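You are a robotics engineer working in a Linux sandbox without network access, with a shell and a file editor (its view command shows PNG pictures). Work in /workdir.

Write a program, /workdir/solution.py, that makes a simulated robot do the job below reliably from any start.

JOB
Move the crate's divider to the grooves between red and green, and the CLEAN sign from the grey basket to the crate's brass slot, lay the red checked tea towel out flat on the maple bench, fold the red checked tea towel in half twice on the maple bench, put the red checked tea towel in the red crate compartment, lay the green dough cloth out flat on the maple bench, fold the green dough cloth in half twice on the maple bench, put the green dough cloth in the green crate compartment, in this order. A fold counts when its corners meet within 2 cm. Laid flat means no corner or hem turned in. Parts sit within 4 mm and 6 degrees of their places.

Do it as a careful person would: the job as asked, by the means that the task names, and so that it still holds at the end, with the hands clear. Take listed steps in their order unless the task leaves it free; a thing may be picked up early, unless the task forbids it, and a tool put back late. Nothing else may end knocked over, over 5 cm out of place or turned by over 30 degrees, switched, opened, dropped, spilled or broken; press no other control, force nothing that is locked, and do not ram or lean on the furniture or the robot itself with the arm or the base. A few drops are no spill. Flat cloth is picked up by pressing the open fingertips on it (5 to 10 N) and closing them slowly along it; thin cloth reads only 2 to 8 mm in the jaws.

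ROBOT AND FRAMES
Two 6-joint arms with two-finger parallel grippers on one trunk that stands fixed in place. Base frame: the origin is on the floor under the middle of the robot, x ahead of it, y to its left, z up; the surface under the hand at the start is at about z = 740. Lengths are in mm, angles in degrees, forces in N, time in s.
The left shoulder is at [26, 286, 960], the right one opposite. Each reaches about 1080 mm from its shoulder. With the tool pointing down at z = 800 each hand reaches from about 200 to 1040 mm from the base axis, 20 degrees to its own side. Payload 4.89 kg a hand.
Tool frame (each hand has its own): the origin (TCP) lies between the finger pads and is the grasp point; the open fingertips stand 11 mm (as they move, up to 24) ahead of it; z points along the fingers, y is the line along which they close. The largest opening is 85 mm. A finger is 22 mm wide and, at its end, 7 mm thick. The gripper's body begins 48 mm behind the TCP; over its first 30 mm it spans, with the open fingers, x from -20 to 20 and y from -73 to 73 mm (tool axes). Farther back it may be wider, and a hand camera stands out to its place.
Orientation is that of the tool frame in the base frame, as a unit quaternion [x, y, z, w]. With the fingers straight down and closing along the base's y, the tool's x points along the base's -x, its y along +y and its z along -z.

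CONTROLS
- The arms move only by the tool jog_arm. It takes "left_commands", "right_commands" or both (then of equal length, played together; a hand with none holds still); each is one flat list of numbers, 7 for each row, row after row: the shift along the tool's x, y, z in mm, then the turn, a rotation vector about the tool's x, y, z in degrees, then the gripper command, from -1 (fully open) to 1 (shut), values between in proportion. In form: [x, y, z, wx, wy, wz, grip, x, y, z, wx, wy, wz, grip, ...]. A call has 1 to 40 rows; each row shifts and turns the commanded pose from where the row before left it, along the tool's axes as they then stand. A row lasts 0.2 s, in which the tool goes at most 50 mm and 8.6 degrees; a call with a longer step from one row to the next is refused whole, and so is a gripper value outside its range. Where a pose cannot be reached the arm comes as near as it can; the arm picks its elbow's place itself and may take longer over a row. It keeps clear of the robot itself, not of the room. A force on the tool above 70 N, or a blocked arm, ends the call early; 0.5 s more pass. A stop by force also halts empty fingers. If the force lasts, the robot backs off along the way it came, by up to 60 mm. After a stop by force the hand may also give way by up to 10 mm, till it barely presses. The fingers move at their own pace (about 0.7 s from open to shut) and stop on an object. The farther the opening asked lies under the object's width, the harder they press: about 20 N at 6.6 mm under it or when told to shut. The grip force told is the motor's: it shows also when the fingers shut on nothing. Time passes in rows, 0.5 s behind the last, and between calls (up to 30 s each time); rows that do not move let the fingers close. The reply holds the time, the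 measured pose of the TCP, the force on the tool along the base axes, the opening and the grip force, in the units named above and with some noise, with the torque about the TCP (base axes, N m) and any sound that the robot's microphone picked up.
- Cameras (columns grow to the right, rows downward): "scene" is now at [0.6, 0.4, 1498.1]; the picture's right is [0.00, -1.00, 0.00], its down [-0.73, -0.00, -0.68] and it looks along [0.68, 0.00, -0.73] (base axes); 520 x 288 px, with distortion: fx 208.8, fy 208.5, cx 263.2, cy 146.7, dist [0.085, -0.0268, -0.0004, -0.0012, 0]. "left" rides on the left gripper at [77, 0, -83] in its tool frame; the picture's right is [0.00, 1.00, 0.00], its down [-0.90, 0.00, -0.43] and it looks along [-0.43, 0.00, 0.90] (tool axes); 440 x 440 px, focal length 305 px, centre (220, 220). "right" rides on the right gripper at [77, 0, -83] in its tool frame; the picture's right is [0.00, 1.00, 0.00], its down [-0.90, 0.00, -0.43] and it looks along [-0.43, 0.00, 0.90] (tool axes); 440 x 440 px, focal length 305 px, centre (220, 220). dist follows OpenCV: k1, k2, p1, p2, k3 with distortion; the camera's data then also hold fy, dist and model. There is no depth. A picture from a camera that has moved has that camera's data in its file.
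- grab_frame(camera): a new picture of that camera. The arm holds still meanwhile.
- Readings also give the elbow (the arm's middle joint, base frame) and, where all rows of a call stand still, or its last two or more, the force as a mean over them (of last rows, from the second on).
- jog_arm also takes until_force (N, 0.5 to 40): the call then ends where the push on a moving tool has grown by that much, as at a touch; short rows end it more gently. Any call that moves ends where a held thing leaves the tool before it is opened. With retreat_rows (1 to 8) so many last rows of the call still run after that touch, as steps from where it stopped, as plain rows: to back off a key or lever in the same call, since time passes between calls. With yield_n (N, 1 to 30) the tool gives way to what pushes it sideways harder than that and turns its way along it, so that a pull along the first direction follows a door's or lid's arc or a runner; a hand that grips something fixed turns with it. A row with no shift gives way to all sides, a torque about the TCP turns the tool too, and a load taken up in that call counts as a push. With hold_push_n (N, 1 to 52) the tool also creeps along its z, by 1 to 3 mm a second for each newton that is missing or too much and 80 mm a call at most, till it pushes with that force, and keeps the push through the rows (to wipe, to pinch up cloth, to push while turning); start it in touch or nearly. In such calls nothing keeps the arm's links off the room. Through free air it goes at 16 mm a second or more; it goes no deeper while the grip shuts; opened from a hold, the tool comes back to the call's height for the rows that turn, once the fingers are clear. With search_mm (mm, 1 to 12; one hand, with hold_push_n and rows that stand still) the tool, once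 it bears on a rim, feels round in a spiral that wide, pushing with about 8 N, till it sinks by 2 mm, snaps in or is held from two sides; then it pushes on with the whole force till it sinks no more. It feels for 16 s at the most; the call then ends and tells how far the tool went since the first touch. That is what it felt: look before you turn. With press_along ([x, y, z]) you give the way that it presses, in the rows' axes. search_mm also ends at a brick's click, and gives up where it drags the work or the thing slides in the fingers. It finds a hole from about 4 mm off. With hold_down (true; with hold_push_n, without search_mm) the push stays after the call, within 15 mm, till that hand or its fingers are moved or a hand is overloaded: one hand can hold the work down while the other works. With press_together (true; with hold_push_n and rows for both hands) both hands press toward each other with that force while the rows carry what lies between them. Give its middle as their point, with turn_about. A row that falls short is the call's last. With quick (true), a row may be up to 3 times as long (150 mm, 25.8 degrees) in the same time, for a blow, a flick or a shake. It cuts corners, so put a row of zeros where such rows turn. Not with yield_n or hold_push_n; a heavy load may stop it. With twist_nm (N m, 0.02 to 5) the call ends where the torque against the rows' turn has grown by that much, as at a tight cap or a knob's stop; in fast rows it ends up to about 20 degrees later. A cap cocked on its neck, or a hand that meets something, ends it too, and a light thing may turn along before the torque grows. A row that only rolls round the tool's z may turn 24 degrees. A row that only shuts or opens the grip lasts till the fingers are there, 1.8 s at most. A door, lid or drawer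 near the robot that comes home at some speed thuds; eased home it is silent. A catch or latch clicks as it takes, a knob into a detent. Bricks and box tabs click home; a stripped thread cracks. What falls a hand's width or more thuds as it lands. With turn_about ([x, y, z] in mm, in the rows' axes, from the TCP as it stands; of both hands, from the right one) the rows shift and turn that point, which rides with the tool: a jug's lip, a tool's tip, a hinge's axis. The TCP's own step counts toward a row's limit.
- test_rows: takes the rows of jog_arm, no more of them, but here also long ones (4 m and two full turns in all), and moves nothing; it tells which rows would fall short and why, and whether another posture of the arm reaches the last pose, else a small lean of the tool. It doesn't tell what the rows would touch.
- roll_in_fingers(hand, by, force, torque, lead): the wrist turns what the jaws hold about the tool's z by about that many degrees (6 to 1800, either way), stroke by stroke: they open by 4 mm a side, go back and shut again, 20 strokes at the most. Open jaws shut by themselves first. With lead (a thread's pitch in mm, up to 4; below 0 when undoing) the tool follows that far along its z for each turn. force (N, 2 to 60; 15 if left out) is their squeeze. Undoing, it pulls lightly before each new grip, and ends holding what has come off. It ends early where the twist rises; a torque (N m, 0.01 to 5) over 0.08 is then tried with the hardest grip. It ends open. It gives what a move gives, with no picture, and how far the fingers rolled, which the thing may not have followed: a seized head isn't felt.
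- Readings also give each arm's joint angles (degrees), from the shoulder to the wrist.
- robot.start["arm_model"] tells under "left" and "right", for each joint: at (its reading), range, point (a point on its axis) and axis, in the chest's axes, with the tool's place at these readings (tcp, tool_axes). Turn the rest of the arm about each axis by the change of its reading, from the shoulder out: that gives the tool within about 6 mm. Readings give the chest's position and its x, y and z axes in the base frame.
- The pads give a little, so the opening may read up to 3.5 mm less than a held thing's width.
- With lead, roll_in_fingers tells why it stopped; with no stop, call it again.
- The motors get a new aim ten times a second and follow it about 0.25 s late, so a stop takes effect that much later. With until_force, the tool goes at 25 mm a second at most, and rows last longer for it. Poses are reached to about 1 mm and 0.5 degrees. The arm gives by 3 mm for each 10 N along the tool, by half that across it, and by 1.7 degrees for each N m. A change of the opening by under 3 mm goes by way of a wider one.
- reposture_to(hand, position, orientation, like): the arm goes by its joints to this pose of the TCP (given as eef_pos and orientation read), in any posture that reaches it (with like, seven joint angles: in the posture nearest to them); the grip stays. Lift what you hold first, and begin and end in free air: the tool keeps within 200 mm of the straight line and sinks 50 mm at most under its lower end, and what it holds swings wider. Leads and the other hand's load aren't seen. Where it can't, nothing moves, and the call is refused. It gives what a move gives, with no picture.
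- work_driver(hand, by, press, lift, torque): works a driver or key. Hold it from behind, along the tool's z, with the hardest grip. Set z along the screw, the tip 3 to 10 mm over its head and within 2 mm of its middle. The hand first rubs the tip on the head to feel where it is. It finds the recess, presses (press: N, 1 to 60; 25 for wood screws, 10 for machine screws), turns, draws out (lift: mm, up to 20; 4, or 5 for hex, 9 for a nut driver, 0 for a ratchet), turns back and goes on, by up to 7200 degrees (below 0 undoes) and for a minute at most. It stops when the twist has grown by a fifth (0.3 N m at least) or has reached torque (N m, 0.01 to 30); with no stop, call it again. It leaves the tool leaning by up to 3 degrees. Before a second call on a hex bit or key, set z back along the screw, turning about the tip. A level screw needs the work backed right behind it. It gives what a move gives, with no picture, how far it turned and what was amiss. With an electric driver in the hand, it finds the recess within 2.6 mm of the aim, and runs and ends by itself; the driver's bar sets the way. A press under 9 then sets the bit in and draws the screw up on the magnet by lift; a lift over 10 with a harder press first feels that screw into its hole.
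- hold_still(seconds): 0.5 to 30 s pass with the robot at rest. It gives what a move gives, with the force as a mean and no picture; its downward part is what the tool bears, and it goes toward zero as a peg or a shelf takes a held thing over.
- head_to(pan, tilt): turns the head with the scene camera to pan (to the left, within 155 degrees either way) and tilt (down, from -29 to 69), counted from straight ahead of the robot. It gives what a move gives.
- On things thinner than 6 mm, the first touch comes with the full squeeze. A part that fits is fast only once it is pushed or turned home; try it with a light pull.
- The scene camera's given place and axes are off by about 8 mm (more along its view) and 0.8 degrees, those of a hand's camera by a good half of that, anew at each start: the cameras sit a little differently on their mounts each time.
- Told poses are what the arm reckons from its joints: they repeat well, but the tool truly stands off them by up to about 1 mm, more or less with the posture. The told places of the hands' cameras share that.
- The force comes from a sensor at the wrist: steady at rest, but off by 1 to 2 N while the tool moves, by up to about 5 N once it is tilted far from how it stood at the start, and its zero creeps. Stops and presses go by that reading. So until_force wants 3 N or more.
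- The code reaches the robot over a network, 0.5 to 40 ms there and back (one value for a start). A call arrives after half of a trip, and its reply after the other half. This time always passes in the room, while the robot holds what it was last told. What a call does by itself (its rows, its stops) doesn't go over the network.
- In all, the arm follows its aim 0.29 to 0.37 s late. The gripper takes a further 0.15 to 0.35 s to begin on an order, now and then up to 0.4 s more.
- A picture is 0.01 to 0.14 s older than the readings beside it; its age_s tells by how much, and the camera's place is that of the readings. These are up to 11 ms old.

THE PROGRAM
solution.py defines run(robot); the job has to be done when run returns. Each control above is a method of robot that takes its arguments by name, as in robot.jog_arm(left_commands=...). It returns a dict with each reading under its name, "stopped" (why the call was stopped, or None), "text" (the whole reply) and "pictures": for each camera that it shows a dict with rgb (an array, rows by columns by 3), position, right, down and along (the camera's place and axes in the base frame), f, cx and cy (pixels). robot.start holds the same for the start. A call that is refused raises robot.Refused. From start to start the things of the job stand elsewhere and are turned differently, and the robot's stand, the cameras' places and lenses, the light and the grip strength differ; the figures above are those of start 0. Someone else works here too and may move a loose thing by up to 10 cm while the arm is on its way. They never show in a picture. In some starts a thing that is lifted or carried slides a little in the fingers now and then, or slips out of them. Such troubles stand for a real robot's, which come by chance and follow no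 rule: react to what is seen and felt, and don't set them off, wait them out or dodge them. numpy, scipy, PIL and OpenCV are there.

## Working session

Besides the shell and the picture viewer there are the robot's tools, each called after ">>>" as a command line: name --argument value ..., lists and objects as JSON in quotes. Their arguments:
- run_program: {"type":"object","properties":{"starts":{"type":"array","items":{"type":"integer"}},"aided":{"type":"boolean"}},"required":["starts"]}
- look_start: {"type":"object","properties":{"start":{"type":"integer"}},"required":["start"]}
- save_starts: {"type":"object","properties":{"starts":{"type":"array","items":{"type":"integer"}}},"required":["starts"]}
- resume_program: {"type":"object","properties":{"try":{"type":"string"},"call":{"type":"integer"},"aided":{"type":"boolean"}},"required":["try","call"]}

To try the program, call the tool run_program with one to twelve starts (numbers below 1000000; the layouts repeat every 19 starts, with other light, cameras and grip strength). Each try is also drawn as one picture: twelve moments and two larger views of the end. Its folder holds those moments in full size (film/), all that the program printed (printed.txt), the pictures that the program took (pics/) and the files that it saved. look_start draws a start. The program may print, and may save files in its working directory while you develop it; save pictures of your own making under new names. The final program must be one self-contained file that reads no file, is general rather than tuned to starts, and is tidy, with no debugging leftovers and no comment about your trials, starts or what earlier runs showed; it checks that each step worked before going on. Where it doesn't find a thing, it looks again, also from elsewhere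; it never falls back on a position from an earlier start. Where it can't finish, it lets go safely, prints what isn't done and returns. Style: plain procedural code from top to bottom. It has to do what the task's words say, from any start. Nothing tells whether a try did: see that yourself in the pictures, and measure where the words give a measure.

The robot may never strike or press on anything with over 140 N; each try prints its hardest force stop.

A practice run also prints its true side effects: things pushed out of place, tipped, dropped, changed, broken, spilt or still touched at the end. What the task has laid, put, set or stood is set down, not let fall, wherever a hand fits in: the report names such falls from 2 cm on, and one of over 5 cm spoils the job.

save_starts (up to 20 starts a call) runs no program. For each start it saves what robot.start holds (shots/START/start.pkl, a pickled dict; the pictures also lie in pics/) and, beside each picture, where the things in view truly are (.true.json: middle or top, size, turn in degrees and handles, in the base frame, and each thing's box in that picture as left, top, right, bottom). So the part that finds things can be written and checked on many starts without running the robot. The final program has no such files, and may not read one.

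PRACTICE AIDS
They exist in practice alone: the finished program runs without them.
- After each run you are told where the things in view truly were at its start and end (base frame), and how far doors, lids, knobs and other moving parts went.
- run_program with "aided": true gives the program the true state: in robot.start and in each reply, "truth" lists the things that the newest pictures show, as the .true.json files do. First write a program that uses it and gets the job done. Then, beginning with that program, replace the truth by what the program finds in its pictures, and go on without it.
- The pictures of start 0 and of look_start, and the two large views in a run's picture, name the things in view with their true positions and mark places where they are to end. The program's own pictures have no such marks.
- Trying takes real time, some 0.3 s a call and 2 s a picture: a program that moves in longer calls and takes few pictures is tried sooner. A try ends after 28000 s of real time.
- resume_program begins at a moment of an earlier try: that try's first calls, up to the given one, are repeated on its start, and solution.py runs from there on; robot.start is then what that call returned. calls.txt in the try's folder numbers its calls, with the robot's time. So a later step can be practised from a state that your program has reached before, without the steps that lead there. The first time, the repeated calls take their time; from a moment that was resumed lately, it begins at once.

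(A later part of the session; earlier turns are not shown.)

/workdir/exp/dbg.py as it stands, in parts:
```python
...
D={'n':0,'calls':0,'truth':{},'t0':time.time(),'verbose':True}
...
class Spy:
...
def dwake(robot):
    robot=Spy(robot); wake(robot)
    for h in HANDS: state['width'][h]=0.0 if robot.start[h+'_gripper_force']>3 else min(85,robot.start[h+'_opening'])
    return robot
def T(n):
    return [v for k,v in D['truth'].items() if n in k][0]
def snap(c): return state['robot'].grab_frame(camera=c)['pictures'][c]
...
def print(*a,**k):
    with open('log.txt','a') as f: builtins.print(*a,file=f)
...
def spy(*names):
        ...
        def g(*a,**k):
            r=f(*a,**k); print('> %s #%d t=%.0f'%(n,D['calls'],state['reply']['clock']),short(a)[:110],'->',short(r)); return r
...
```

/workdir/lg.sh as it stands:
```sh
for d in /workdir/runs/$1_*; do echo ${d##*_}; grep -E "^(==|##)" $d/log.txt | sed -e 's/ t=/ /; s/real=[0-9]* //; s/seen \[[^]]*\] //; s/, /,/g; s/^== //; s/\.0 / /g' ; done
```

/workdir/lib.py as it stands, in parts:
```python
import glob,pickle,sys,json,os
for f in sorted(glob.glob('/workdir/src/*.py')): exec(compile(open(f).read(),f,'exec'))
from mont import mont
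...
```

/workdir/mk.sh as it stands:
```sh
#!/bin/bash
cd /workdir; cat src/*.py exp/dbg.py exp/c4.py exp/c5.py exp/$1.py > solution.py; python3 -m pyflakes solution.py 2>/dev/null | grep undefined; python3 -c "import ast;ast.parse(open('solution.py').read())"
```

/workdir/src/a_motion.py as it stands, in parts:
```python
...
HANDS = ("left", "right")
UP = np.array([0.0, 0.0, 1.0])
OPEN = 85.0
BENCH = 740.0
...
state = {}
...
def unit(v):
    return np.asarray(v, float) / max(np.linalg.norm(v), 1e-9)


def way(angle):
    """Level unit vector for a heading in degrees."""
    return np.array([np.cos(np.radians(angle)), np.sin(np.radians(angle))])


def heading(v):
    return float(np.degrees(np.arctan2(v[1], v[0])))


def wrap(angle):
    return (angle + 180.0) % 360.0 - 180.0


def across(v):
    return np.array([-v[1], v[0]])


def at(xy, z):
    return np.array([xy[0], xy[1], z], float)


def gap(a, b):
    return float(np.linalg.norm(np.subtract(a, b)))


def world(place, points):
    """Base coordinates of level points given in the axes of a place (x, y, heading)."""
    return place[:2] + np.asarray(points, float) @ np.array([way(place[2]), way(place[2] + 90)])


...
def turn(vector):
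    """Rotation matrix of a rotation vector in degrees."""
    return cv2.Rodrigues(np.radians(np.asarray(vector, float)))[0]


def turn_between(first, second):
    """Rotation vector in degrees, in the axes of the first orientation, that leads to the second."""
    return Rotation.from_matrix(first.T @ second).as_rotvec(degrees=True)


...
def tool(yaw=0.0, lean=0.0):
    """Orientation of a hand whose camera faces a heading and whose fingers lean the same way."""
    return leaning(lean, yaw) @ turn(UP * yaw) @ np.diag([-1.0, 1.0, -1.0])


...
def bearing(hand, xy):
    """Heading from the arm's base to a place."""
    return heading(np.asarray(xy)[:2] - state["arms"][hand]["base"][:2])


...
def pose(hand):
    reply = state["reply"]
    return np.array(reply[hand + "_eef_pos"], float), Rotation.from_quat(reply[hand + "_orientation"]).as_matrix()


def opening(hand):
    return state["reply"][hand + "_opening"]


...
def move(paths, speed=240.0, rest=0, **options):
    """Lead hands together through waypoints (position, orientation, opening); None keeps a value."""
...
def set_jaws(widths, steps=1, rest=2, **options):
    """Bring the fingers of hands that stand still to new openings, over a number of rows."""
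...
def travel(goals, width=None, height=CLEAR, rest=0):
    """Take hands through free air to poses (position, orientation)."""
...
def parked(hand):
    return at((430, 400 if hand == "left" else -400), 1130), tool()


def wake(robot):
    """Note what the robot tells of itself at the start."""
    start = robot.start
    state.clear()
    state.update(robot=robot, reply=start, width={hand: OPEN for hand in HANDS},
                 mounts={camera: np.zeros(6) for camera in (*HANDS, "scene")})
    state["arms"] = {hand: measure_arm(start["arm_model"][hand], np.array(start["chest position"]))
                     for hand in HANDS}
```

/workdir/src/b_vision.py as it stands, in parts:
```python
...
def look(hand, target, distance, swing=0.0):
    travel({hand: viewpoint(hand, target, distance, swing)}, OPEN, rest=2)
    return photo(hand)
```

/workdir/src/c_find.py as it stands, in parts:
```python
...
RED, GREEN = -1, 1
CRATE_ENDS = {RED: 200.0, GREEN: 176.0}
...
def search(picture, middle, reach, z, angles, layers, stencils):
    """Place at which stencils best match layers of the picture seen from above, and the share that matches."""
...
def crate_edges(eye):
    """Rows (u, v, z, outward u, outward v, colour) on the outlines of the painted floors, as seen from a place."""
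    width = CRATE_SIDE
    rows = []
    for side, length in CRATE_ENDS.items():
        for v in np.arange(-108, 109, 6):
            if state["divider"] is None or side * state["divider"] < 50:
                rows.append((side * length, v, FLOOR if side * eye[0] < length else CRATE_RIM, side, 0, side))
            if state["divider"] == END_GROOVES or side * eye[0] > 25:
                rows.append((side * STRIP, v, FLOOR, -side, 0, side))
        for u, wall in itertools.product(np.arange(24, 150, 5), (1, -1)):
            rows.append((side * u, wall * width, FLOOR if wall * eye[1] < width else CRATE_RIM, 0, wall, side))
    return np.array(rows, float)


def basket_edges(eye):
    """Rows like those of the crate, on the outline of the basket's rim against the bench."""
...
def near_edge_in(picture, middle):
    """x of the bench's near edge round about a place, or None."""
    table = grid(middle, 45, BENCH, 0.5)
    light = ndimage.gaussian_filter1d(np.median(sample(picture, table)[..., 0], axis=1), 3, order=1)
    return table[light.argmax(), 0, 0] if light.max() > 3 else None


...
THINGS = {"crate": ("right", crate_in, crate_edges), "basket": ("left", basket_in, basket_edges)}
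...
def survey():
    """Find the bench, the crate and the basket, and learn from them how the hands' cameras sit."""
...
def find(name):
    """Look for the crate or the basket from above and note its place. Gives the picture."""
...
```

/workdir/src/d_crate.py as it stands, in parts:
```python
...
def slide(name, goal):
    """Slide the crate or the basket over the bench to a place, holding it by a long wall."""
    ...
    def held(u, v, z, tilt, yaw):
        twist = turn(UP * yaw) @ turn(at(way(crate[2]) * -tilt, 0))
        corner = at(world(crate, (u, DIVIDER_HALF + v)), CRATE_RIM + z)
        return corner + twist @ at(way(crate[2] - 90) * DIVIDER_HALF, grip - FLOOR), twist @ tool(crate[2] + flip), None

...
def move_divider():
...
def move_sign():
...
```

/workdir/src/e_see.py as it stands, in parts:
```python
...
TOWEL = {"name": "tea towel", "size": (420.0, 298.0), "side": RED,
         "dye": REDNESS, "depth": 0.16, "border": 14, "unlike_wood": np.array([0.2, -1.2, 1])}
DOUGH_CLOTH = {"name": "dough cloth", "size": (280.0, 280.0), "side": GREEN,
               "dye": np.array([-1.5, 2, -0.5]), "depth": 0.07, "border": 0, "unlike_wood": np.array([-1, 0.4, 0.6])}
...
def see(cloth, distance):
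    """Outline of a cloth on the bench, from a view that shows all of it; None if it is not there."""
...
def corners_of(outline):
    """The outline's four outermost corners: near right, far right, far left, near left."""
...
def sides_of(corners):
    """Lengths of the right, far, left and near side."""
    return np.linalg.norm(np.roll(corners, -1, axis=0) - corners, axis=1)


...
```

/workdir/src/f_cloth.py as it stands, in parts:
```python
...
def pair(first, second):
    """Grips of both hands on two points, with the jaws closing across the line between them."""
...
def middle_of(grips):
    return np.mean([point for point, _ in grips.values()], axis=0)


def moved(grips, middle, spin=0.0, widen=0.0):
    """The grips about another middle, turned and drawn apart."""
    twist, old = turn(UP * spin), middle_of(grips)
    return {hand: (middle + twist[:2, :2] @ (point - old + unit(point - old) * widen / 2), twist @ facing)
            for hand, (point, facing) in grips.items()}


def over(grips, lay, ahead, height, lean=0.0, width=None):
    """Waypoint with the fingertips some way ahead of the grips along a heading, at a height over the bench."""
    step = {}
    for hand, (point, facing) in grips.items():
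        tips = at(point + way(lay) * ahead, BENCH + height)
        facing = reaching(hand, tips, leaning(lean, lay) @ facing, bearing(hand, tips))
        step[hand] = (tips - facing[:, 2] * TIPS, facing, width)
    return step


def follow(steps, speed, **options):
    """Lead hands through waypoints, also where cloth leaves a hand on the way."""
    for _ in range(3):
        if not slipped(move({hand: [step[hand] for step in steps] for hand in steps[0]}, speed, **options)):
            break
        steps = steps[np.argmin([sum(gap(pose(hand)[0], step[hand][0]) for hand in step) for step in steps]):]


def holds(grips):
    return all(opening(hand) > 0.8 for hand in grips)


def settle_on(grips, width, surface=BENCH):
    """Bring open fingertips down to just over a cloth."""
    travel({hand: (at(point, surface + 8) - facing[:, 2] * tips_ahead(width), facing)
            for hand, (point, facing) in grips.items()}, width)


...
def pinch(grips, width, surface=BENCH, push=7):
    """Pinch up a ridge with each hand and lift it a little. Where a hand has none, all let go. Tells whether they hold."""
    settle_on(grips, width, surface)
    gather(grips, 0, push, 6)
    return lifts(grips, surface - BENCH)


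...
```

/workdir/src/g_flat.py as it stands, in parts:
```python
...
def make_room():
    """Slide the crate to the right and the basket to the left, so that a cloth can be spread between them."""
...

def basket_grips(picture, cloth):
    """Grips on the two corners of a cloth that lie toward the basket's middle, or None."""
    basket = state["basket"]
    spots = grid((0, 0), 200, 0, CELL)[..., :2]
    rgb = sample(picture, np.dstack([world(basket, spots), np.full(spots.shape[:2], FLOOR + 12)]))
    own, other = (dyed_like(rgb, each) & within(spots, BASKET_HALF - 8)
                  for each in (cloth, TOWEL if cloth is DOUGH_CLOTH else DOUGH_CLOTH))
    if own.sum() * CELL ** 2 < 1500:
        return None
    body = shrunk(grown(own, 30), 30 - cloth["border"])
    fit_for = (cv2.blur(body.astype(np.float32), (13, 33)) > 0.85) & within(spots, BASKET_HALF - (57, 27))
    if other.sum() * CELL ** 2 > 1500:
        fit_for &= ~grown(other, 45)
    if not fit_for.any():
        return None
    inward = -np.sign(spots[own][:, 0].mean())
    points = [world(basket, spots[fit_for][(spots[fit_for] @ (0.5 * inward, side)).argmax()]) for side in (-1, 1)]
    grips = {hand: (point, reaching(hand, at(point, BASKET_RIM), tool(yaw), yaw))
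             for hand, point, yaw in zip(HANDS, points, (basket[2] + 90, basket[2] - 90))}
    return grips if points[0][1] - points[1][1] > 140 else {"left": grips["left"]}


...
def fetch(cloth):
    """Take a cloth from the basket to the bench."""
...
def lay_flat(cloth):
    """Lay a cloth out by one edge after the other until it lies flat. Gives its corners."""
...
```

```bash
cd /workdir && cp src/h_fold.py old/h_fold_midline.py && cat > src/h_fold.py <<'E'


# ---------------------------------------------------------------- folding

JUT = 25.0
SCOOP = 35.0


def is_folded(corners, cloth, folds):
    """Whether corners have the sides that the cloth has after one or two exact folds."""
    if corners is None:
        return False
    excess = sides_of(corners) - np.array(cloth["size"][::-1] * 2) / ((folds, 2) * 2)
    return bool((np.abs(excess) < 25).all())


def corners_seen(cloth):
    outline = see(cloth, 400)
    return None if outline is None else corners_of(outline)


def fold_once(cloth, corners):
    """Pinch up the flat cloth's middle line, let the halves hang side by side and drag them down together."""
    near, far = (corners[0] + corners[3]) / 2, (corners[1] + corners[2]) / 2
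    along = unit(far - near)
    grips = pair(near + along * 14, far - along * 14)
    if not pinch(grips, 40):
        return None
    drop = cloth["size"][0] / 2
    goal, start = moved(grips, state["work"] + (0, 105), -heading(along)), -drop - 85
    follow([over(grips, 90, 0, 0.6 * drop), over(goal, 90, start + drop / 2, drop + 10), over(goal, 90, start, drop + 5)],
           150, rest=2)
    follow([over(goal, 90, start + ahead, z) for ahead, z in
            ((25, drop - 30), (70, drop - 80), (80, drop - 45), (drop + 20, 30), (drop + 40, 14), (drop + 85, 12))], 130)
    set_jaws({hand: 45 for hand in grips}, rest=0)
    state["cloth"] = state["work"]
    return corners_seen(cloth)


def jut_out(cloth, corners, side):
    """Slide a folded cloth under the fingertips until one of its sides juts over the near edge. Gives its corners."""
    near = state["bench"][0]
    for _ in range(4):
        first, second, middle = corners[side], corners[side - 3], corners.mean(axis=0)
        along = unit(second - first)
        depth = 21 + max(JUT, near - min(first[0], second[0]))
        spot = (first + second) / 2 + across(along) * depth
        grips, spin = {"right": (spot, tool(heading(along) + 90))}, wrap(-90 - heading(along))
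        state["cloth"] = (near - JUT + depth, state["work"][1]) - turn(UP * spin)[:2, :2] @ (spot - middle)
        settle_on(grips, OPEN, BENCH + 6)
        move({"right": [(None, None, None)]}, rest=6, hold_push_n=5)
        path = []
        for part in np.linspace(0, 1, 13)[1:]:
            twist = turn(UP * spin * part)
            place = middle + (state["cloth"] - middle) * part + twist[:2, :2] @ (spot - middle)
            path.append((at(place, pose("right")[0][2]), twist @ grips["right"][1], None))
        move({"right": path}, speed=120, hold_push_n=5)
        corners, side = corners_seen(cloth), 3
        if corners is None or (np.abs(near - JUT - corners[[0, 3], 0]) < 8).all():
            return corners
    return None


def clamp(grips):
    """Scoop up all layers that jut over the bench's edge and shut on them. Tells whether they are held."""
    travel({hand: step[:2] for hand, step in over(grips, 0, -22, 28, SCOOP).items()}, 56)
    follow([over(grips, 0, ahead, z, SCOOP, width) for ahead, z, width in
            ((3, -8, 56), (4, -7, 48), (4, -3, 40), (3, 1, 32), (2, 5, 22), (1, 7, 12), (0, 7, 0))], 80, rest=1)
    if holds(grips):
        return True
    follow([over(grips, 0, -z, z, SCOOP, 45) for z in (5, 4, 5, 40)], 80)
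    return False


def lay_down(grips, lay, height, lean):
    """Open leaning fingers a little and draw them off the clamped hem, so that it tips over flat."""
    back = way(90 - lean)
    follow([over(grips, lay, step * back[0], height + step * back[1], -lean, 16) for step in (1, 3, 5, 7)]
           + [over(grips, lay, lean * 0.8, height + 22, -lean), over(grips, lay, lean * 1.2, height + 80, -lean)], 70)


def fold_again(cloth, corners):
    """Take the halved cloth by both near corners and turn them over onto the far ones."""
    near = state["bench"][0]
    for _ in range(3):
        corners = jut_out(cloth, corners, 3)
        if not is_folded(corners, cloth, 1):
            return None
        grips = pair(np.array([near, corners[0][1] + 16]), np.array([near, corners[3][1] - 15]))
        if clamp(grips):
            break
    else:
        return None
    right, left = (corners[far] + (corners[own][0] - near - 3, inset) for own, far, inset in ((0, 1, 16), (3, 2, -15)))
    span = gap(*(point for point, _ in grips.values()))
    goal = {"right": (right, grips["right"][1]), "left": (right + unit(left - right) * span, grips["left"][1])}
    rise_by = 0.375 * gap(middle_of(grips), middle_of(goal))
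    follow([over(between(grips, goal, (1 - np.cos(np.pi * part)) / 2), 0, 0, 7 + 4 * part + rise_by * np.sin(np.pi * part),
                 SCOOP - (SCOOP + 45) * part) for part in np.linspace(0, 1, 13)[1:]], 100, rest=1)
    lay_down(goal, 0, 11, 45)
    state["cloth"] = middle_of(goal) - (45, 0)
    return corners_seen(cloth)


# ---------------------------------------------------------------- stowing

def carry(cloth, grips, aside):
    """Lift the clamped packet, draw it over the crate's wall and lay it down in its compartment."""
    crate, side, length = state["crate"], cloth["side"], cloth["size"][0] / 2
    lay, drop, end = (crate[2] + 90) % 180 - 180, length - JUT, length / 2 - JUT - 7
    goal = moved(grips, world(crate, (side * (CRATE_ENDS[side] + 3) / 2, 0)) + way(lay + 90) * aside, lay + 180)
    hanging, beside = moved(grips, middle_of(grips) + (0.85 * drop, 0)), moved(goal, middle_of(goal) - way(lay) * 170)
    follow([over(grips, 0, ahead * drop, z * drop, lean) for ahead, z, lean in ((0.1, 0.3, 28), (0.35, 0.68, 15), (0.7, 0.95, 5))]
           + [over(between(hanging, beside, part), 0, 0, drop + 35) for part in (0, 0.5, 1)], 120, rest=3)
    follow([over(goal, lay, *step) for step in ((-100, drop + 25, -5), (end - 0.55 * drop, 0.75 * drop + 15, -12),
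                                                (end - 30, 50, -20), (end - 8, 24, -20), (end, 17, -20))], 100, rest=1)
    lay_down(moved(goal, middle_of(goal) + way(lay) * end), lay, 17, 20)


def stow(cloth, corners):
    """Turn the packet's open side over the bench's edge, clamp it near its corners and carry it to the crate."""
    for side in (0, 3, 3):
        corners = jut_out(cloth, corners, side)
        if corners is None:
            return False
        find("crate")
        grips = {"right": (np.array([state["bench"][0], corners[0][1] + K['inset']]), tool(-90))}
        if clamp(grips):
            carry(cloth, grips, gap(corners[0], corners[3]) / 2 - K['inset'])
            state["filled"].append(cloth["side"])
            look("right", at(state["crate"], 765), 400)
            return True
    return False
E
cat > src/i_main.py <<'E'


# ---------------------------------------------------------------- the job

def put_away(cloth):
    """Lay a cloth out flat, fold it twice and stow it; begin anew where a step comes out badly."""
    fetch(cloth)
    for _ in range(2):
        corners = fold_once(cloth, lay_flat(cloth))
        if is_folded(corners, cloth, 1):
            corners = fold_again(cloth, corners)
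            if is_folded(corners, cloth, 2) and stow(cloth, corners):
                return
    raise RuntimeError(f"the {cloth['name']} does not come out folded")


def put_back():
    for name in THINGS:
        travel({hand: parked(hand) for hand in HANDS}, OPEN)
        find(name)
        slide(name, state["homes"][name])
E
python3 - <<'E'
def sub(f,a,b):
    s=open('/workdir/src/'+f).read(); assert s.count(a)==1,(f,a,s.count(a)); open('/workdir/src/'+f,'w').write(s.replace(a,b))
sub('f_cloth.py','def over(','''def between(first, second, part):
    return {hand: (point + (second[hand][0] - point) * part, facing @ turn(turn_between(facing, second[hand][1]) * part))
            for hand, (point, facing) in first.items()}


def over(''')
sub('a_motion.py','width={hand: OPEN for hand in HANDS},','width={hand: OPEN for hand in HANDS}, filled=[],')
sub('c_find.py','''    return np.array(rows, float)


def basket_edges''','''    return np.array([row for row in rows if row[5] == GREEN or not state["filled"]], float)


def basket_edges''')
sub('g_flat.py','def basket_grips(','''def measure_edge():
    """Look closely at the bench's near edge."""
    for distance in (260, 320, 380):
        middle = (state["bench"][0] + 5, state["work"][1])
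        near = near_edge_in(look("right", at(middle, BENCH), distance, -bearing("right", middle)), middle)
        if near is not None:
            state["bench"][0] = near
            return
    raise RuntimeError("the bench's edge cannot be seen")


def basket_grips(''')
E
cat > sub.py <<'E'
def sub(f,a,b):
    f=f if '/' in f else 'src/'+f
    s=open('/workdir/'+f).read(); assert s.count(a)==1,(f,a,s.count(a)); open('/workdir/'+f,'w').write(s.replace(a,b))
def redef(f,name,new):
    import re
    f=f if '/' in f else 'src/'+f
    s=open('/workdir/'+f).read(); m=re.search(r'^def %s\(.*?(?=^\S(?!\s*\))|\Z)'%name,s[0:],re.S|re.M) 
    a=s.index('def %s('%name); m=re.search(r'\n\n\n(?=\S)',s[a:]); b=a+m.start()+1 if m else len(s)
    open('/workdir/'+f,'w').write(s[:a]+new.lstrip('\n')+s[b:] if new else s[:a]+s[b+2:])
E
cp exp/c4.py old/c4_b.py; mv exp/c5.py old/; sed -i 's# exp/c5.py##' mk.sh
cat > exp/c4.py <<'E'
K={'inset':45}
def C(cloth): return np.array(T(cloth['name'])['own_corners'])
def spread(cloth):
    c=C(cloth); return round(max(gap(a,b) for a in c for b in c))
def seed(): return int(abs(sum(state['robot'].start['left_eef_pos'])*10))
def v3(v): return '(%d,%d,%d)'%tuple(np.round(v))
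def head(tag,cloth): return '== %s %s #%d t=%.0f'%(tag,cloth['name'][:3],D['calls'],state['reply']['clock'])
def order(cloth):
    c=C(cloth); i=np.argsort(c[:,0]); n=sorted(i[:2],key=lambda k:c[k,1]); f=sorted(i[2:],key=lambda k:c[k,1])
    state['order']=[int(k) for k in (f[0],f[1],n[1],n[0])]
def layers(cloth):
    c=C(cloth)[state['order']]; return 'far%s near%s tb%s'%(v3(c[1]-c[0]),v3(c[2]-c[3]),v3((c[3]+c[2]-c[0]-c[1])/2))
def tr(tag,cloth,cam='right'):
    snap(cam); print('==   ',tag,'#%d'%D['calls'],*[v3(c-(0,0,740)) for c in C(cloth)[state['order']]],'S',spread(cloth),[opening(h) for h in HANDS])
def sd(r): return r is not None and ' '.join('%d'%x for x in sides_of(r))
def watch():
    def after(name,g):
        f=globals()[name]
        def w(*a,**k):
            r=f(*a,**k)
            try:
                if D['truth']: g(r,*a)
                elif name not in('see','lifts'): print('== %s #%d t=%.0f'%(name,D['calls'],state['reply']['clock']),sd(r) if isinstance(r,np.ndarray) else r)
            except Exception as e: print('## watch',name,repr(e))
            return r
        globals()[name]=w
    def seen(o,cloth,dist):
        if dist==500 and o is not None: D.setdefault('lays',[]).append('%d/%d%s'%(T(cloth['name'])['lies_open']*100,T(cloth['name'])['top_z']-740,D.pop('op',''))); order(cloth)
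    after('see',seen)
    after('lifts',lambda r,g,*a:D.update(op=D.get('op','')+('' if r else 'x')))
    after('lay_flat',lambda r,c:print(head('flat',c),*D.pop('lays')))
    after('fold_once',lambda r,c,q:print(head('F1',c),sd(r),layers(c).split(' tb')[0]))
    after('jut_out',lambda r,c,q,s:print('  J',D['calls'],r.round().tolist(),layers(c),spread(c)))
    after('clamp',lambda r,g:print('  CL' if r else '== CLAMP FAILED',D['calls'],[opening(h) for h in g]))
    after('fold_again',lambda r,c,q:print(head('F2',c),sd(r),layers(c),'S',spread(c)))
    after('stow',lambda r,c,q:print(head('ST',c),layers(c),'S',spread(c),'top',T(c['name'])['top_z']))
    for n in ('move_divider','move_sign','measure_edge','put_back'): after(n,lambda r,n=n:print('  --',n,D['calls'],state['reply']['clock'],state['bench']))
E
cat > exp/e28.py <<'E'
@guarded
def run(robot):
    robot=dwake(robot); D['verbose']=False; k=seed(); watch(); spy('ease_divider_in','feel_sign_in','height_of','take')
    K.update(inset=[35,50][k%2]); print('##',K)
    survey(); make_room(); move_divider(); move_sign(); make_room(); measure_edge()
    put_away(TOWEL); put_away(DOUGH_CLOTH); put_back()
    travel({hand: parked(hand) for hand in HANDS}, OPEN)
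E
python3 mkr.py 38 2 108 <<'E'
cloth=DOUGH_CLOTH; state.update(filled=[],order=[0,1,2,3]); watch(); measure_edge()
q=corners_seen(cloth); order(cloth); q=fold_again(cloth,q); stow(cloth,q)
E
./mk.sh e28
```

```text
(no output)
```

>>> run_program --starts '[40,44,53,54,45,39]' --aided true

```text
start 40: the program ran to its end; ended at 518 s after 206 calls; force stops 0; side effects: none; picture: runs/045_start40/film.png
truly, at the start (base frame, mm): linen crate middle [693.0, -387.0, 765.0], turned -163.0 degrees; crate divider middle [741.0, -547.0, 779.0], turned -163.0 degrees; clean sign middle [432.0, 245.0, 781.0], turned -87.0 degrees; red checked tea towel middle [713.0, 262.0, 759.0], its own corners [[805.0, 376.0, 746.0], [609.0, 366.0, 768.0], [649.0, 149.0, 747.0], [806.0, 160.0, 749.0]], 32% lying open; maple bench top [810.0, -10.0, 740.0], turned 90.0 degrees; red crate compartment top [722.0, -481.0, 746.0], turned -163.0 degrees; green dough cloth middle [541.0, 252.0, 758.0], its own corners [[613.0, 339.0, 767.0], [441.0, 341.0, 753.0], [455.0, 148.0, 745.0], [640.0, 162.0, 745.0]], 46% lying open; green crate compartment top [665.0, -291.0, 746.0], turned -163.0 degrees; grey wash basket middle [625.0, 256.0, 767.0], turned -87.0 degrees
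truly, at the end (base frame, mm): linen crate middle [695.0, -389.0, 765.0], turned -163.0 degrees; crate divider middle [693.0, -383.0, 779.0], turned -163.0 degrees; clean sign middle [637.0, -204.0, 781.0], turned -163.0 degrees; red checked tea towel middle [733.0, -487.0, 752.0], its own corners [[653.0, -577.0, 747.0], [647.0, -563.0, 754.0], [642.0, -578.0, 753.0], [647.0, -576.0, 750.0]], 27% lying open; maple bench top [810.0, -10.0, 740.0], turned 90.0 degrees; red crate compartment top [725.0, -484.0, 746.0], turned -163.0 degrees; green dough cloth middle [688.0, -288.0, 755.0], its own corners [[618.0, -380.0, 756.0], [758.0, -184.0, 777.0], [634.0, -368.0, 747.0], [621.0, -383.0, 747.0]], 34% lying open; green crate compartment top [666.0, -295.0, 746.0], turned -163.0 degrees; grey wash basket middle [625.0, 256.0, 767.0], turned -86.0 degrees

start 44: the program ran to its end; ended at 934 s after 288 calls; force stops 0; side effects: check towel is still touched; picture: runs/045_start44/film.png
truly, at the start (base frame, mm): linen crate middle [594.0, -353.0, 765.0], turned 48.0 degrees; crate divider middle [470.0, -240.0, 779.0], turned 48.0 degrees; clean sign middle [336.0, 366.0, 781.0], turned -89.0 degrees; red checked tea towel middle [617.0, 372.0, 759.0], its own corners [[713.0, 483.0, 746.0], [518.0, 481.0, 768.0], [549.0, 262.0, 747.0], [707.0, 267.0, 749.0]], 32% lying open; maple bench top [710.0, 90.0, 740.0], turned 90.0 degrees; red crate compartment top [521.0, -287.0, 746.0], turned 48.0 degrees; green dough cloth middle [445.0, 369.0, 758.0], its own corners [[519.0, 453.0, 768.0], [349.0, 462.0, 753.0], [355.0, 268.0, 745.0], [540.0, 275.0, 745.0]], 46% lying open; green crate compartment top [668.0, -420.0, 746.0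], turned 48.0 degrees; grey wash basket middle [529.0, 370.0, 767.0], turned -89.0 degrees
truly, at the end (base frame, mm): linen crate middle [574.0, -438.0, 765.0], turned 88.0 degrees; crate divider middle [581.0, -438.0, 779.0], turned 89.0 degrees; clean sign middle [769.0, -444.0, 781.0], turned 88.0 degrees; red checked tea towel middle [604.0, -43.0, 741.0], its own corners [[746.0, 180.0, 740.0], [464.0, 168.0, 748.0], [460.0, -245.0, 745.0], [727.0, -225.0, 741.0]], 100% lying open; maple bench top [710.0, 90.0, 740.0], turned 90.0 degrees; red crate compartment top [476.0, -436.0, 746.0], turned 88.0 degrees; green dough cloth middle [471.0, 380.0, 757.0], its own corners [[565.0, 468.0, 745.0], [374.0, 475.0, 753.0], [376.0, 280.0, 745.0], [574.0, 285.0, 745.0]], 49% lying open; green crate compartment top [673.0, -441.0, 746.0], turned 88.0 degrees; grey wash basket middle [553.0, 379.0, 767.0], turned -90.0 degrees

start 53: the program ran to its end; ended at 526 s after 203 calls; force stops 0; side effects: none; picture: runs/045_start53/film.png
truly, at the start (base frame, mm): linen crate middle [879.0, -377.0, 765.0], turned 10.0 degrees; crate divider middle [850.0, -212.0, 779.0], turned 10.0 degrees; clean sign middle [531.0, 363.0, 781.0], turned -86.0 degrees; red checked tea towel middle [812.0, 384.0, 759.0], its own corners [[902.0, 500.0, 746.0], [707.0, 487.0, 768.0], [750.0, 271.0, 747.0], [907.0, 284.0, 749.0]], 32% lying open; maple bench top [910.0, 90.0, 740.0], turned 90.0 degrees; red crate compartment top [862.0, -280.0, 746.0], turned 10.0 degrees; green dough cloth middle [640.0, 372.0, 758.0], its own corners [[711.0, 460.0, 767.0], [539.0, 460.0, 753.0], [556.0, 266.0, 745.0], [741.0, 284.0, 745.0]], 46% lying open;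 green crate compartment top [896.0, -475.0, 746.0], turned 10.0 degrees; grey wash basket middle [724.0, 378.0, 767.0], turned -86.0 degrees
truly, at the end (base frame, mm): linen crate middle [881.0, -370.0, 765.0], turned 8.0 degrees; crate divider middle [883.0, -376.0, 779.0], turned 8.0 degrees; clean sign middle [910.0, -563.0, 781.0], turned 8.0 degrees; red checked tea towel middle [873.0, -281.0, 751.0], its own corners [[778.0, -359.0, 747.0], [783.0, -352.0, 756.0], [781.0, -367.0, 747.0], [776.0, -356.0, 749.0]], 28% lying open; maple bench top [910.0, 90.0, 740.0], turned 90.0 degrees; red crate compartment top [867.0, -272.0, 746.0], turned 8.0 degrees; green dough cloth middle [894.0, -472.0, 751.0], its own corners [[831.0, -542.0, 754.0], [834.0, -538.0, 747.0], [832.0, -539.0, 749.0], [839.0, -546.0, 747.0]], 27% lying open; green crate compartment top [895.0, -468.0, 746.0], turned 8.0 degrees

start 54: the program ran to its end; ended at 539 s after 212 calls; force stops 0; side effects: none; picture: runs/045_start54/film.png
truly, at the start (base frame, mm): linen crate middle [502.0, -292.0, 765.0], turned -90.0 degrees; crate divider middle [670.0, -292.0, 779.0], turned -90.0 degrees; clean sign middle [331.0, 221.0, 781.0], turned -84.0 degrees; red checked tea towel middle [610.0, 250.0, 759.0], its own corners [[698.0, 368.0, 746.0], [503.0, 350.0, 768.0], [551.0, 135.0, 747.0], [708.0, 152.0, 749.0]], 32% lying open; maple bench top [710.0, -10.0, 740.0], turned 90.0 degrees; red crate compartment top [601.0, -292.0, 746.0], turned -90.0 degrees; green dough cloth middle [439.0, 233.0, 758.0], its own corners [[508.0, 323.0, 767.0], [336.0, 318.0, 753.0], [358.0, 125.0, 745.0], [542.0, 147.0, 745.0]], 47% lying open; green crate compartment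 top [403.0, -292.0, 746.0], turned -90.0 degrees; grey wash basket middle [523.0, 241.0, 767.0], turned -84.0 degrees
truly, at the end (base frame, mm): linen crate middle [505.0, -294.0, 765.0], turned -90.0 degrees; crate divider middle [498.0, -295.0, 779.0], turned -90.0 degrees; clean sign middle [310.0, -294.0, 781.0], turned -90.0 degrees; red checked tea towel middle [605.0, -293.0, 751.0], its own corners [[673.0, -397.0, 747.0], [656.0, -397.0, 754.0], [673.0, -398.0, 751.0], [669.0, -398.0, 749.0]], 27% lying open; maple bench top [710.0, -10.0, 740.0], turned 90.0 degrees; red crate compartment top [603.0, -294.0, 746.0], turned -90.0 degrees; green dough cloth middle [410.0, -289.0, 751.0], its own corners [[474.0, -360.0, 754.0], [472.0, -353.0, 747.0], [472.0, -359.0, 749.0], [478.0, -352.0, 750.0]], 28% lying open; green crate compartment top [405.0, -294.0, 746.0], turned -90.0 degrees; grey wash basket middle [524.0, 239.0, 767.0], turned -84.0 degrees

start 45: the program ran to its end; ended at 514 s after 206 calls; force stops 0; side effects: none; picture: runs/045_start45/film.png
truly, at the start (base frame, mm): linen crate middle [923.0, -213.0, 765.0], turned 121.0 degrees; crate divider middle [780.0, -300.0, 779.0], turned 121.0 degrees; clean sign middle [485.0, 515.0, 781.0], turned -100.0 degrees; red checked tea towel middle [762.0, 464.0, 759.0], its own corners [[879.0, 553.0, 746.0], [687.0, 591.0, 768.0], [672.0, 371.0, 747.0], [828.0, 343.0, 749.0]], 33% lying open; maple bench top [860.0, 140.0, 740.0], turned 90.0 degrees; red crate compartment top [839.0, -264.0, 746.0], turned 121.0 degrees; green dough cloth middle [593.0, 497.0, 758.0], its own corners [[684.0, 564.0, 766.0], [517.0, 607.0, 753.0], [484.0, 416.0, 745.0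], [667.0, 385.0, 745.0]], 46% lying open; green crate compartment top [1008.0, -162.0, 746.0], turned 121.0 degrees; grey wash basket middle [675.0, 480.0, 767.0], turned -100.0 degrees
truly, at the end (base frame, mm): linen crate middle [922.0, -218.0, 765.0], turned 120.0 degrees; crate divider middle [927.0, -214.0, 779.0], turned 120.0 degrees; clean sign middle [1091.0, -121.0, 781.0], turned 120.0 degrees; red checked tea towel middle [845.0, -258.0, 751.0], its own corners [[953.0, -317.0, 747.0], [942.0, -321.0, 754.0], [955.0, -318.0, 751.0], [951.0, -319.0, 750.0]], 27% lying open; maple bench top [860.0, 140.0, 740.0], turned 90.0 degrees; red crate compartment top [836.0, -267.0, 746.0], turned 120.0 degrees; green dough cloth middle [1006.0, -166.0, 752.0], its own corners [[1100.0, -198.0, 755.0], [1083.0, -193.0, 747.0], [1087.0, -197.0, 750.0], [1098.0, -192.0, 747.0]], 28% lying open; green crate compartment top [1008.0, -169.0, 746.0], turned 120.0 degrees

start 39: the program ran to its end; ended at 498 s after 202 calls; force stops 0; side effects: none; picture: runs/045_start39/film.png
truly, at the start (base frame, mm): linen crate middle [664.0, -253.0, 765.0], turned -59.0 degrees; crate divider middle [808.0, -167.0, 779.0], turned -59.0 degrees; clean sign middle [430.0, 476.0, 781.0], turned -89.0 degrees; red checked tea towel middle [711.0, 479.0, 759.0], its own corners [[809.0, 588.0, 746.0], [613.0, 589.0, 768.0], [641.0, 370.0, 747.0], [799.0, 373.0, 749.0]], 32% lying open; maple bench top [810.0, 190.0, 740.0], turned 90.0 degrees; red crate compartment top [749.0, -203.0, 746.0], turned -59.0 degrees; green dough cloth middle [539.0, 478.0, 758.0], its own corners [[616.0, 561.0, 767.0], [444.0, 572.0, 753.0], [448.0, 378.0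, 745.0], [633.0, 383.0, 745.0]], 47% lying open; green crate compartment top [578.0, -304.0, 746.0], turned -59.0 degrees; grey wash basket middle [623.0, 478.0, 767.0], turned -89.0 degrees
truly, at the end (base frame, mm): linen crate middle [662.0, -252.0, 765.0], turned -60.0 degrees; crate divider middle [656.0, -256.0, 779.0], turned -60.0 degrees; clean sign middle [492.0, -349.0, 781.0], turned -60.0 degrees; red checked tea towel middle [751.0, -193.0, 752.0], its own corners [[854.0, -248.0, 747.0], [843.0, -268.0, 756.0], [856.0, -266.0, 754.0], [854.0, -256.0, 748.0]], 26% lying open; maple bench top [810.0, 190.0, 740.0], turned 90.0 degrees; red crate compartment top [747.0, -204.0, 746.0], turned -60.0 degrees; green dough cloth middle [583.0, -297.0, 752.0], its own corners [[672.0, -335.0, 753.0], [665.0, -325.0, 747.0], [668.0, -332.0, 748.0], [672.0, -326.0, 749.0]], 27% lying open; green crate compartment top [575.0, -302.0, 746.0], turned -60.0 degrees; grey wash basket middle [622.0, 477.0, 767.0], turned -90.0 degrees
```

```bash
cd /workdir; ./lg.sh 045
```

```text
bash: ./lg.sh: Permission denied
```

```bash
cd /workdir && chmod +x lg.sh; ./lg.sh 045 | cut -c1-200; grep -h -E "^  #" runs/045_*/log.txt | grep -v "changed by as m" | cut -c1-230 | head -20
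```

```text
start39
## {'inset': 35}
flat tea #95 208 88/27 100/7
F1 tea #103 231 300 208 304 210 far(4,4,-3) near(0,10,0)
F2 tea #114 261 139 211 154 225 far(3,4,-2) near(-8,10,2) tb(-8,-9,7) S 18
ST tea #128 300 far(4,6,-1) near(-13,4,2) tb(-10,-12,8) S 25 top 772.0
flat dou #148 371 88/17 100/26
F1 dou #156 393 280 139 283 132 far(-3,10,-1) near(-12,-1,-20)
F2 dou #167 424 138 140 130 144 far(-2,9,-1) near(-2,-1,4) tb(5,-2,4) S 10
ST dou #181 461 far(1,7,-1) near(-4,-9,4) tb(4,-4,4) S 13 top 788.0
start40
## {'inset': 50}
flat tea #90 198 87/28 100/9
F1 tea #100 222 300 207 304 210 far(3,6,-4) near(-1,10,2)
F2 tea #111 251 139 211 155 225 far(2,5,-3) near(-10,9,1) tb(-4,-4,5) S 13
ST tea #125 290 far(3,5,-3) near(-12,9,1) tb(-8,-4,5) S 17 top 771.0
flat dou #152 393 77/20x 100/8
F1 dou #160 414 280 141 282 133 far(-2,7,-1) near(-7,0,-1)
F2 dou #171 443 136 135 147 148 far(-4,7,-1) near(-1,-2,5) tb(14,-18,2) S 28
ST dou #185 480 far(-135,178,30) near(-4,-2,9) tb(76,-107,-10) S 245 top 784.0
start44
## {'inset': 50}
flat tea #170 493 85/29 94/15 100/6 100/8 100/7 100/8 100/7 100/10 100/11
F1 tea #178 520 304 207 307 213 far(11,-3,-2) near(2,9,-2)
## watch jut_out AttributeError("'NoneType' object has no attribute 'round'")
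F2 tea #198 561 False far(11,-3,-2) near(3,9,-2) tb(-295,3,0) S 302
## CRASH Traceback (most recent call last):
start45
## {'inset': 50}
flat tea #96 215 81/26 100/8
F1 tea #106 240 300 204 301 211 far(5,1,-4) near(0,8,-2)
F2 tea #117 270 142 213 150 222 far(2,1,-2) near(-10,6,2) tb(-3,0,4) S 12
ST tea #131 309 far(3,2,-3) near(-13,3,3) tb(-4,0,4) S 14 top 773.0
flat dou #152 386 86/18 100/14
F1 dou #160 408 282 141 286 135 far(-5,10,-1) near(-13,0,-13)
F2 dou #171 437 139 142 141 145 far(-4,9,-1) near(-2,-3,3) tb(14,-8,1) S 21
ST dou #185 474 far(-1,5,-4) near(-2,-7,8) tb(12,-7,2) S 19 top 780.0
start53
## {'inset': 50}
flat tea #82 186 81/19 100/8
F1 tea #90 209 303 207 304 211 far(5,3,-3) near(3,7,-3)
F2 tea #101 239 141 214 151 226 far(3,3,-2) near(-11,6,6) tb(4,6,2) S 14
ST tea #115 277 far(3,2,-2) near(-15,4,9) tb(3,5,4) S 18 top 773.0
flat dou #142 380 88/16x 100/11
F1 dou #150 404 277 141 286 138 far(-2,5,-1) near(-8,1,-9)
F2 dou #161 434 138 141 132 145 far(-3,5,-2) near(0,-2,3) tb(6,4,2) S 9
ST dou #175 472 far(-1,2,-2) near(-5,-8,6) tb(6,1,3) S 11 top 779.0
start54
## {'inset': 50}
flat tea #95 213 83/19 99/9
F1 tea #103 238 301 205 301 210 far(4,1,-3) near(2,6,-2)
F2 tea #119 280 140 212 148 222 far(3,1,-2) near(-12,5,4) tb(-4,0,4) S 14
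ST tea #133 319 far(4,1,-2) near(-17,1,3) tb(-6,-1,4) S 18 top 773.0
flat dou #153 400 86/13 100/12
F1 dou #161 426 280 139 283 136 far(-3,11,-1) near(-12,1,-13)
F2 dou #177 468 138 139 130 144 far(-3,10,-2) near(-1,-1,2) tb(5,0,4) S 11
ST dou #191 505 far(0,6,-2) near(-4,-7,4) tb(4,0,4) S 10 top 778.0
  #131 jog 4r 4s t=310 l [590.8, 411.2, 819.2] F[-0.8, 0.5, 0.6] o0.0 g29.6 r [604.2, 256.0, 818.0] F[-0.3, -0.4, 0.4] o2.0 g37.2 stopped in row 4 (left hand): the held thing left the tool; the comman 
  #35 jog 8r 1s t=52 r [405.5, -433.8, 855.6] F[0.6, 0.6, 0.5] o0.0 g28.3 stopped in row 2 (right hand): the held thing left the tool; the comma 
  #86 jog 17r 2s t=180 l [502.0, 174.3, 771.0] F[-1.4, -0.7, 0.0] o60.0 g0.2 r [502.2, -211.7, 769.2] F[-1.6, -0.4, 1.3] o60.0 g0.0 stopped in row 3 (right hand): the held thing left the tool; the comma 
  #145 jog 17r 17s t=363 l [716.1, 75.1, 766.1] F[1.0, 0.3, 0.8] o6.0 g0.4 r [692.5, -162.2, 765.3] F[0.4, 0.5, 1.2] o6.0 g0.6 stopped in row 13 (left hand): the held thing left the tool; the comma 
  #72 jog 17r 2s t=149 l [552.4, 106.4, 774.9] F[0.1, 0.6, -0.2] o60.4 g0.0 r [554.0, -295.5, 769.4] F[-0.4, -0.7, -1.5] o59.7 g0.1 stopped in row 3 (right hand): the held thing left the tool; the comma 
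  #121 jog 4r 3s t=298 l [699.5, 338.0, 802.2] F[1.0, 0.9, 1.5] o2.3 g28.6 r [710.6, 182.0, 801.5] F[0.3, -0.2, -0.1] o0.0 g21.8 stopped in row 4 (right hand): the held thing left the tool; the comma 
  #114 jog 17r 2s t=264 l [250.8, 66.3, 801.7] F[0.0, -1.8, 0.1] o56.1 g0.1 r [251.2, -118.3, 802.1] F[0.5, -0.3, 0.1] o56.3 g0.1  ['left hand out of reach, approached as far as the a', 'right hand out of reach, approached as far 
  #127 jog 20r 3s t=299 r [251.9, -63.9, 799.3] F[0.6, -0.6, 0.2] o56.3 g0.1  ['right hand out of reach, approached as far as the ']
  #172 jog 17r 2s t=452 l [250.4, 35.7, 802.3] F[-0.2, -3.0, -0.1] o55.7 g0.1 r [251.6, -86.2, 800.9] F[1.9, -1.2, 0.8] o56.8 g0.2  ['left hand out of reach, approached as far as the a', 'right hand out of reach, approached as far
  #185 jog 20r 3s t=487 r [250.0, -51.4, 805.0] F[1.2, -0.2, 0.7] o56.1 g0.0  ['right hand out of reach, approached as far as the ']
```

View /workdir/runs/045_start53/film.png

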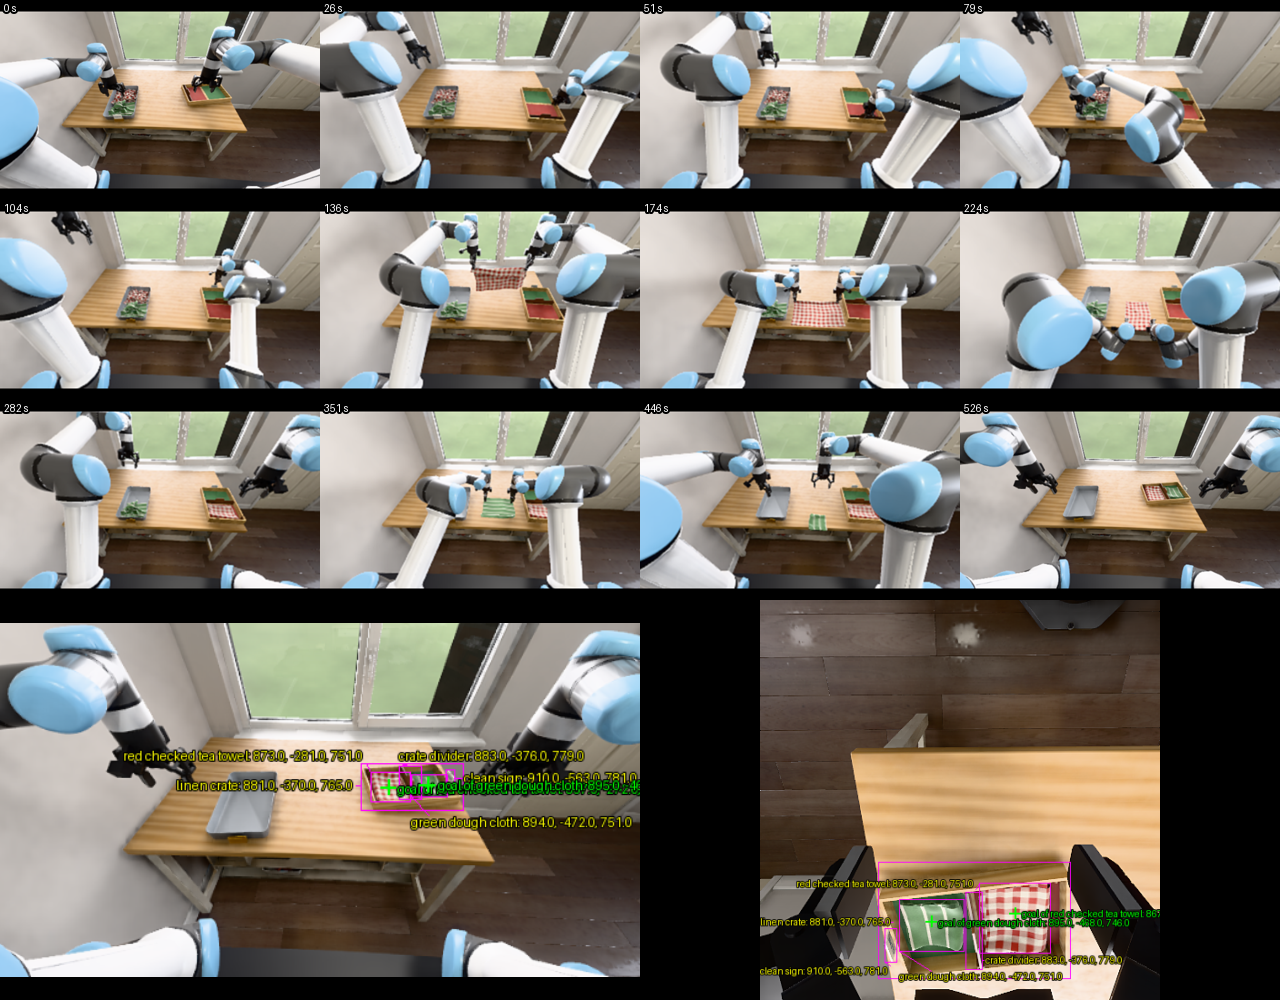

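```bash
cd /workdir && cat sees.py; grep -E "^  (J|CL|--)" runs/045_*/log.txt | sed 's/runs.045_start//; s/.log.txt//; s/\.0//g; s/, /,/g'; tail -8 runs/045_start44/log.txt; python3 sees.py 45 44 "[2,3,4,9,10,11]" 3 440
```

```text
# python3 sees.py RUN starts(comma) first last cols size
exec(open('/workdir/lib.py').read())
run=int(sys.argv[1]); S=[int(x) for x in sys.argv[2].split(',')] if sys.argv[2]!='all' else None; idx=eval(sys.argv[3]); cols,size=map(int,sys.argv[4:6]); ims=[]
for d in dirs(run):
    if S and num(d) not in S: continue
    ps=[(f,p) for f in sorted(glob.glob(d+'/p*right.pkl')) for p in [P(f)] if 'see' in p['who']]
    for i in idx:
        if i>=len(ps): ims.append(np.zeros((size,size,3),np.uint8)); continue
        f,p=ps[i]; state.update(p['state']); p=remounted(p,state['mounts']['right']); r=(p['position'][2]-740-170)*.75+25
        cs=[(c,o) for c in (TOWEL,DOUGH_CLOTH) for o in [outline_in(p,c,state['cloth'])] if o is not None]
        m=(cs[0][1].min(0)+cs[0][1].max(0))/2 if cs else state['cloth']
        im,px=ortho(p,m,r,744,2*r/size,0)
        for c,o in cs: cv2.polylines(im,[np.array([px(q) for q in o])],True,(200,0,200),1)
        cv2.putText(im,'%d %s'%(num(d),f.split('/')[-1][:4]),(3,14),0,.5,(0,0,0),1); ims.append(im)
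mont(ims,'/workdir/v/m.png',cols,size)
39:  -- move_divider 44 71.4 [ 383.1 -486.3]
39:  -- move_sign 66 112.2 [ 383.1 -486.3]
39:  -- measure_edge 75 130.4 [ 385.1 -486.3]
39:  J 108 [[365,-86],[667,-95],[670,113],[361,124]] far(5,5,-3) near(0,9,1) tb(-296,12,-6) 298
39:  CL 110 [3.9,2.3]
39:  J 119 [[359,-63],[569,-71],[577,79],[358,82]] far(4,-3,-2) near(10,8,2) tb(-10,8,6) 19
39:  CL 123 [4.3]
39:  J 161 [[363,-51],[642,-44],[645,94],[361,89]] far(-4,10,-1) near(-10,0,-26) tb(-277,-4,6) 284
39:  CL 163 [2.7,3.9]
39:  J 172 [[359,-54],[498,-60],[498,71],[357,86]] far(9,2,0) near(-3,2,5) tb(-2,-5,4) 12
39:  CL 176 [5.9]
39:  -- put_back 201 496.3 [ 385.1 -486.3]
40:  -- move_divider 53 88.4 [ 386.8 -703.2]
40:  -- move_sign 68 117.1 [ 386.8 -703.2]
40:  -- measure_edge 70 121 [ 387.3 -703.2]
40:  J 105 [[366,-153],[670,-163],[671,46],[362,58]] far(3,5,-4) near(-1,10,1) tb(-296,10,0) 298
40:  CL 107 [3.2,2.4]
40:  J 116 [[366,-132],[577,-143],[587,10],[365,17]] far(5,-3,-3) near(9,10,1) tb(-5,4,5) 13
40:  CL 120 [5.2]
40:  J 165 [[364,-116],[645,-106],[645,34],[363,20]] far(-2,7,-1) near(-8,0,-1) tb(-279,-8,0) 284
40:  CL 167 [3.2,2.4]
40:  J 176 [[364,-120],[501,-131],[511,16],[361,19]] far(7,4,-1) near(-2,-1,5) tb(-20,-14,1) 30
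40:  CL 180 [4]
40:  -- put_back 205 514.7 [ 387.3 -703.2]
44:  -- move_divider 58 98.6 [ 285.2 -594. ]
44:  -- move_sign 84 146.7 [ 285.2 -594. ]
44:  -- measure_edge 93 161.6 [ 285.2 -594. ]
45:  -- move_divider 44 73.5 [ 443.8 -529. ]
45:  -- move_sign 66 115.5 [ 443.8 -529. ]
45:  -- measure_edge 75 131.1 [ 436.3 -529. ]
45:  J 111 [[412,-126],[714,-134],[716,70],[407,84]] far(5,0,-4) near(0,7,-2) tb(-296,12,0) 298
45:  CL 113 [2.5,2.5]
45:  J 122 [[415,-100],[626,-108],[631,42],[413,52]] far(1,-2,-3) near(6,11,3) tb(0,4,4) 13
45:  CL 126 [4.8]
45:  J 165 [[419,-87],[698,-79],[699,59],[414,51]] far(-5,10,-1) near(-11,0,-23) tb(-277,-7,4) 285
45:  CL 167 [2.8,2.8]
45:  J 176 [[413,-90],[554,-97],[555,44],[410,48]] far(9,4,-1) near(-3,2,6) tb(-8,-13,0) 20
45:  CL 180 [4.8]
45:  -- put_back 205 511.4 [ 436.3 -529. ]
53:  -- move_divider 44 74.7 [ 493.4 -602.3]
53:  -- move_sign 59 104.9 [ 493.4 -602.3]
53:  -- measure_edge 61 108.6 [ 485.9 -602.3]
53:  J 95 [[466,-200],[767,-205],[766,4],[455,10]] far(5,3,-3) near(3,7,-3) tb(-297,7,5) 301
53:  CL 97 [3.3,2.3]
53:  J 106 [[465,-168],[677,-182],[681,-32],[457,-27]] far(3,-4,-3) near(5,10,9) tb(5,-4,4) 14
53:  CL 110 [5]
53:  J 155 [[464,-164],[742,-157],[746,-18],[462,-23]] far(-2,5,-1) near(-6,2,-16) tb(-277,-4,0) 281
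53:  CL 157 [3.3,2.6]
53:  J 166 [[462,-163],[602,-166],[602,-33],[458,-22]] far(6,3,-6) near(-4,2,3) tb(1,-8,8) 15
53:  CL 170 [5.3]
53:  -- put_back 202 523.1 [ 485.9 -602.3]
54:  -- move_divider 44 71.7 [ 285.4 -694. ]
54:  -- move_sign 66 111.4 [ 285.4 -694. ]
54:  -- measure_edge 75 127 [ 286.9 -694. ]
54:  J 113 [[266,-132],[570,-144],[572,62],[265,80]] far(4,1,-3) near(3,6,-1) tb(-296,14,-3) 300
54:  CL 115 [3.5,2.9]
54:  J 124 [[266,-113],[478,-120],[483,29],[262,36]] far(1,-3,-2) near(5,13,6) tb(0,5,5) 16
54:  CL 128 [4.4]
54:  J 171 [[266,-97],[544,-89],[548,49],[263,46]] far(-4,10,-1) near(-10,0,-24) tb(-277,-6,4) 284
54:  CL 173 [2.4,2.9]
54:  J 182 [[268,-103],[411,-99],[404,32],[260,39]] far(10,2,-2) near(-3,1,2) tb(0,-6,3) 10
54:  CL 186 [5.5]
54:  -- put_back 211 536.9 [ 286.9 -694. ]
    corners = fold_once(cloth, lay_flat(cloth))
                               ~~~~~~~~^^^^^^^
  File "solution.py", line 1309, in w
    r=f(*a,**k)
  File "solution.py", line 1069, in lay_flat
    raise RuntimeError(f"the {cloth['name']} does not lie flat")
RuntimeError: the tea towel does not lie flat
```

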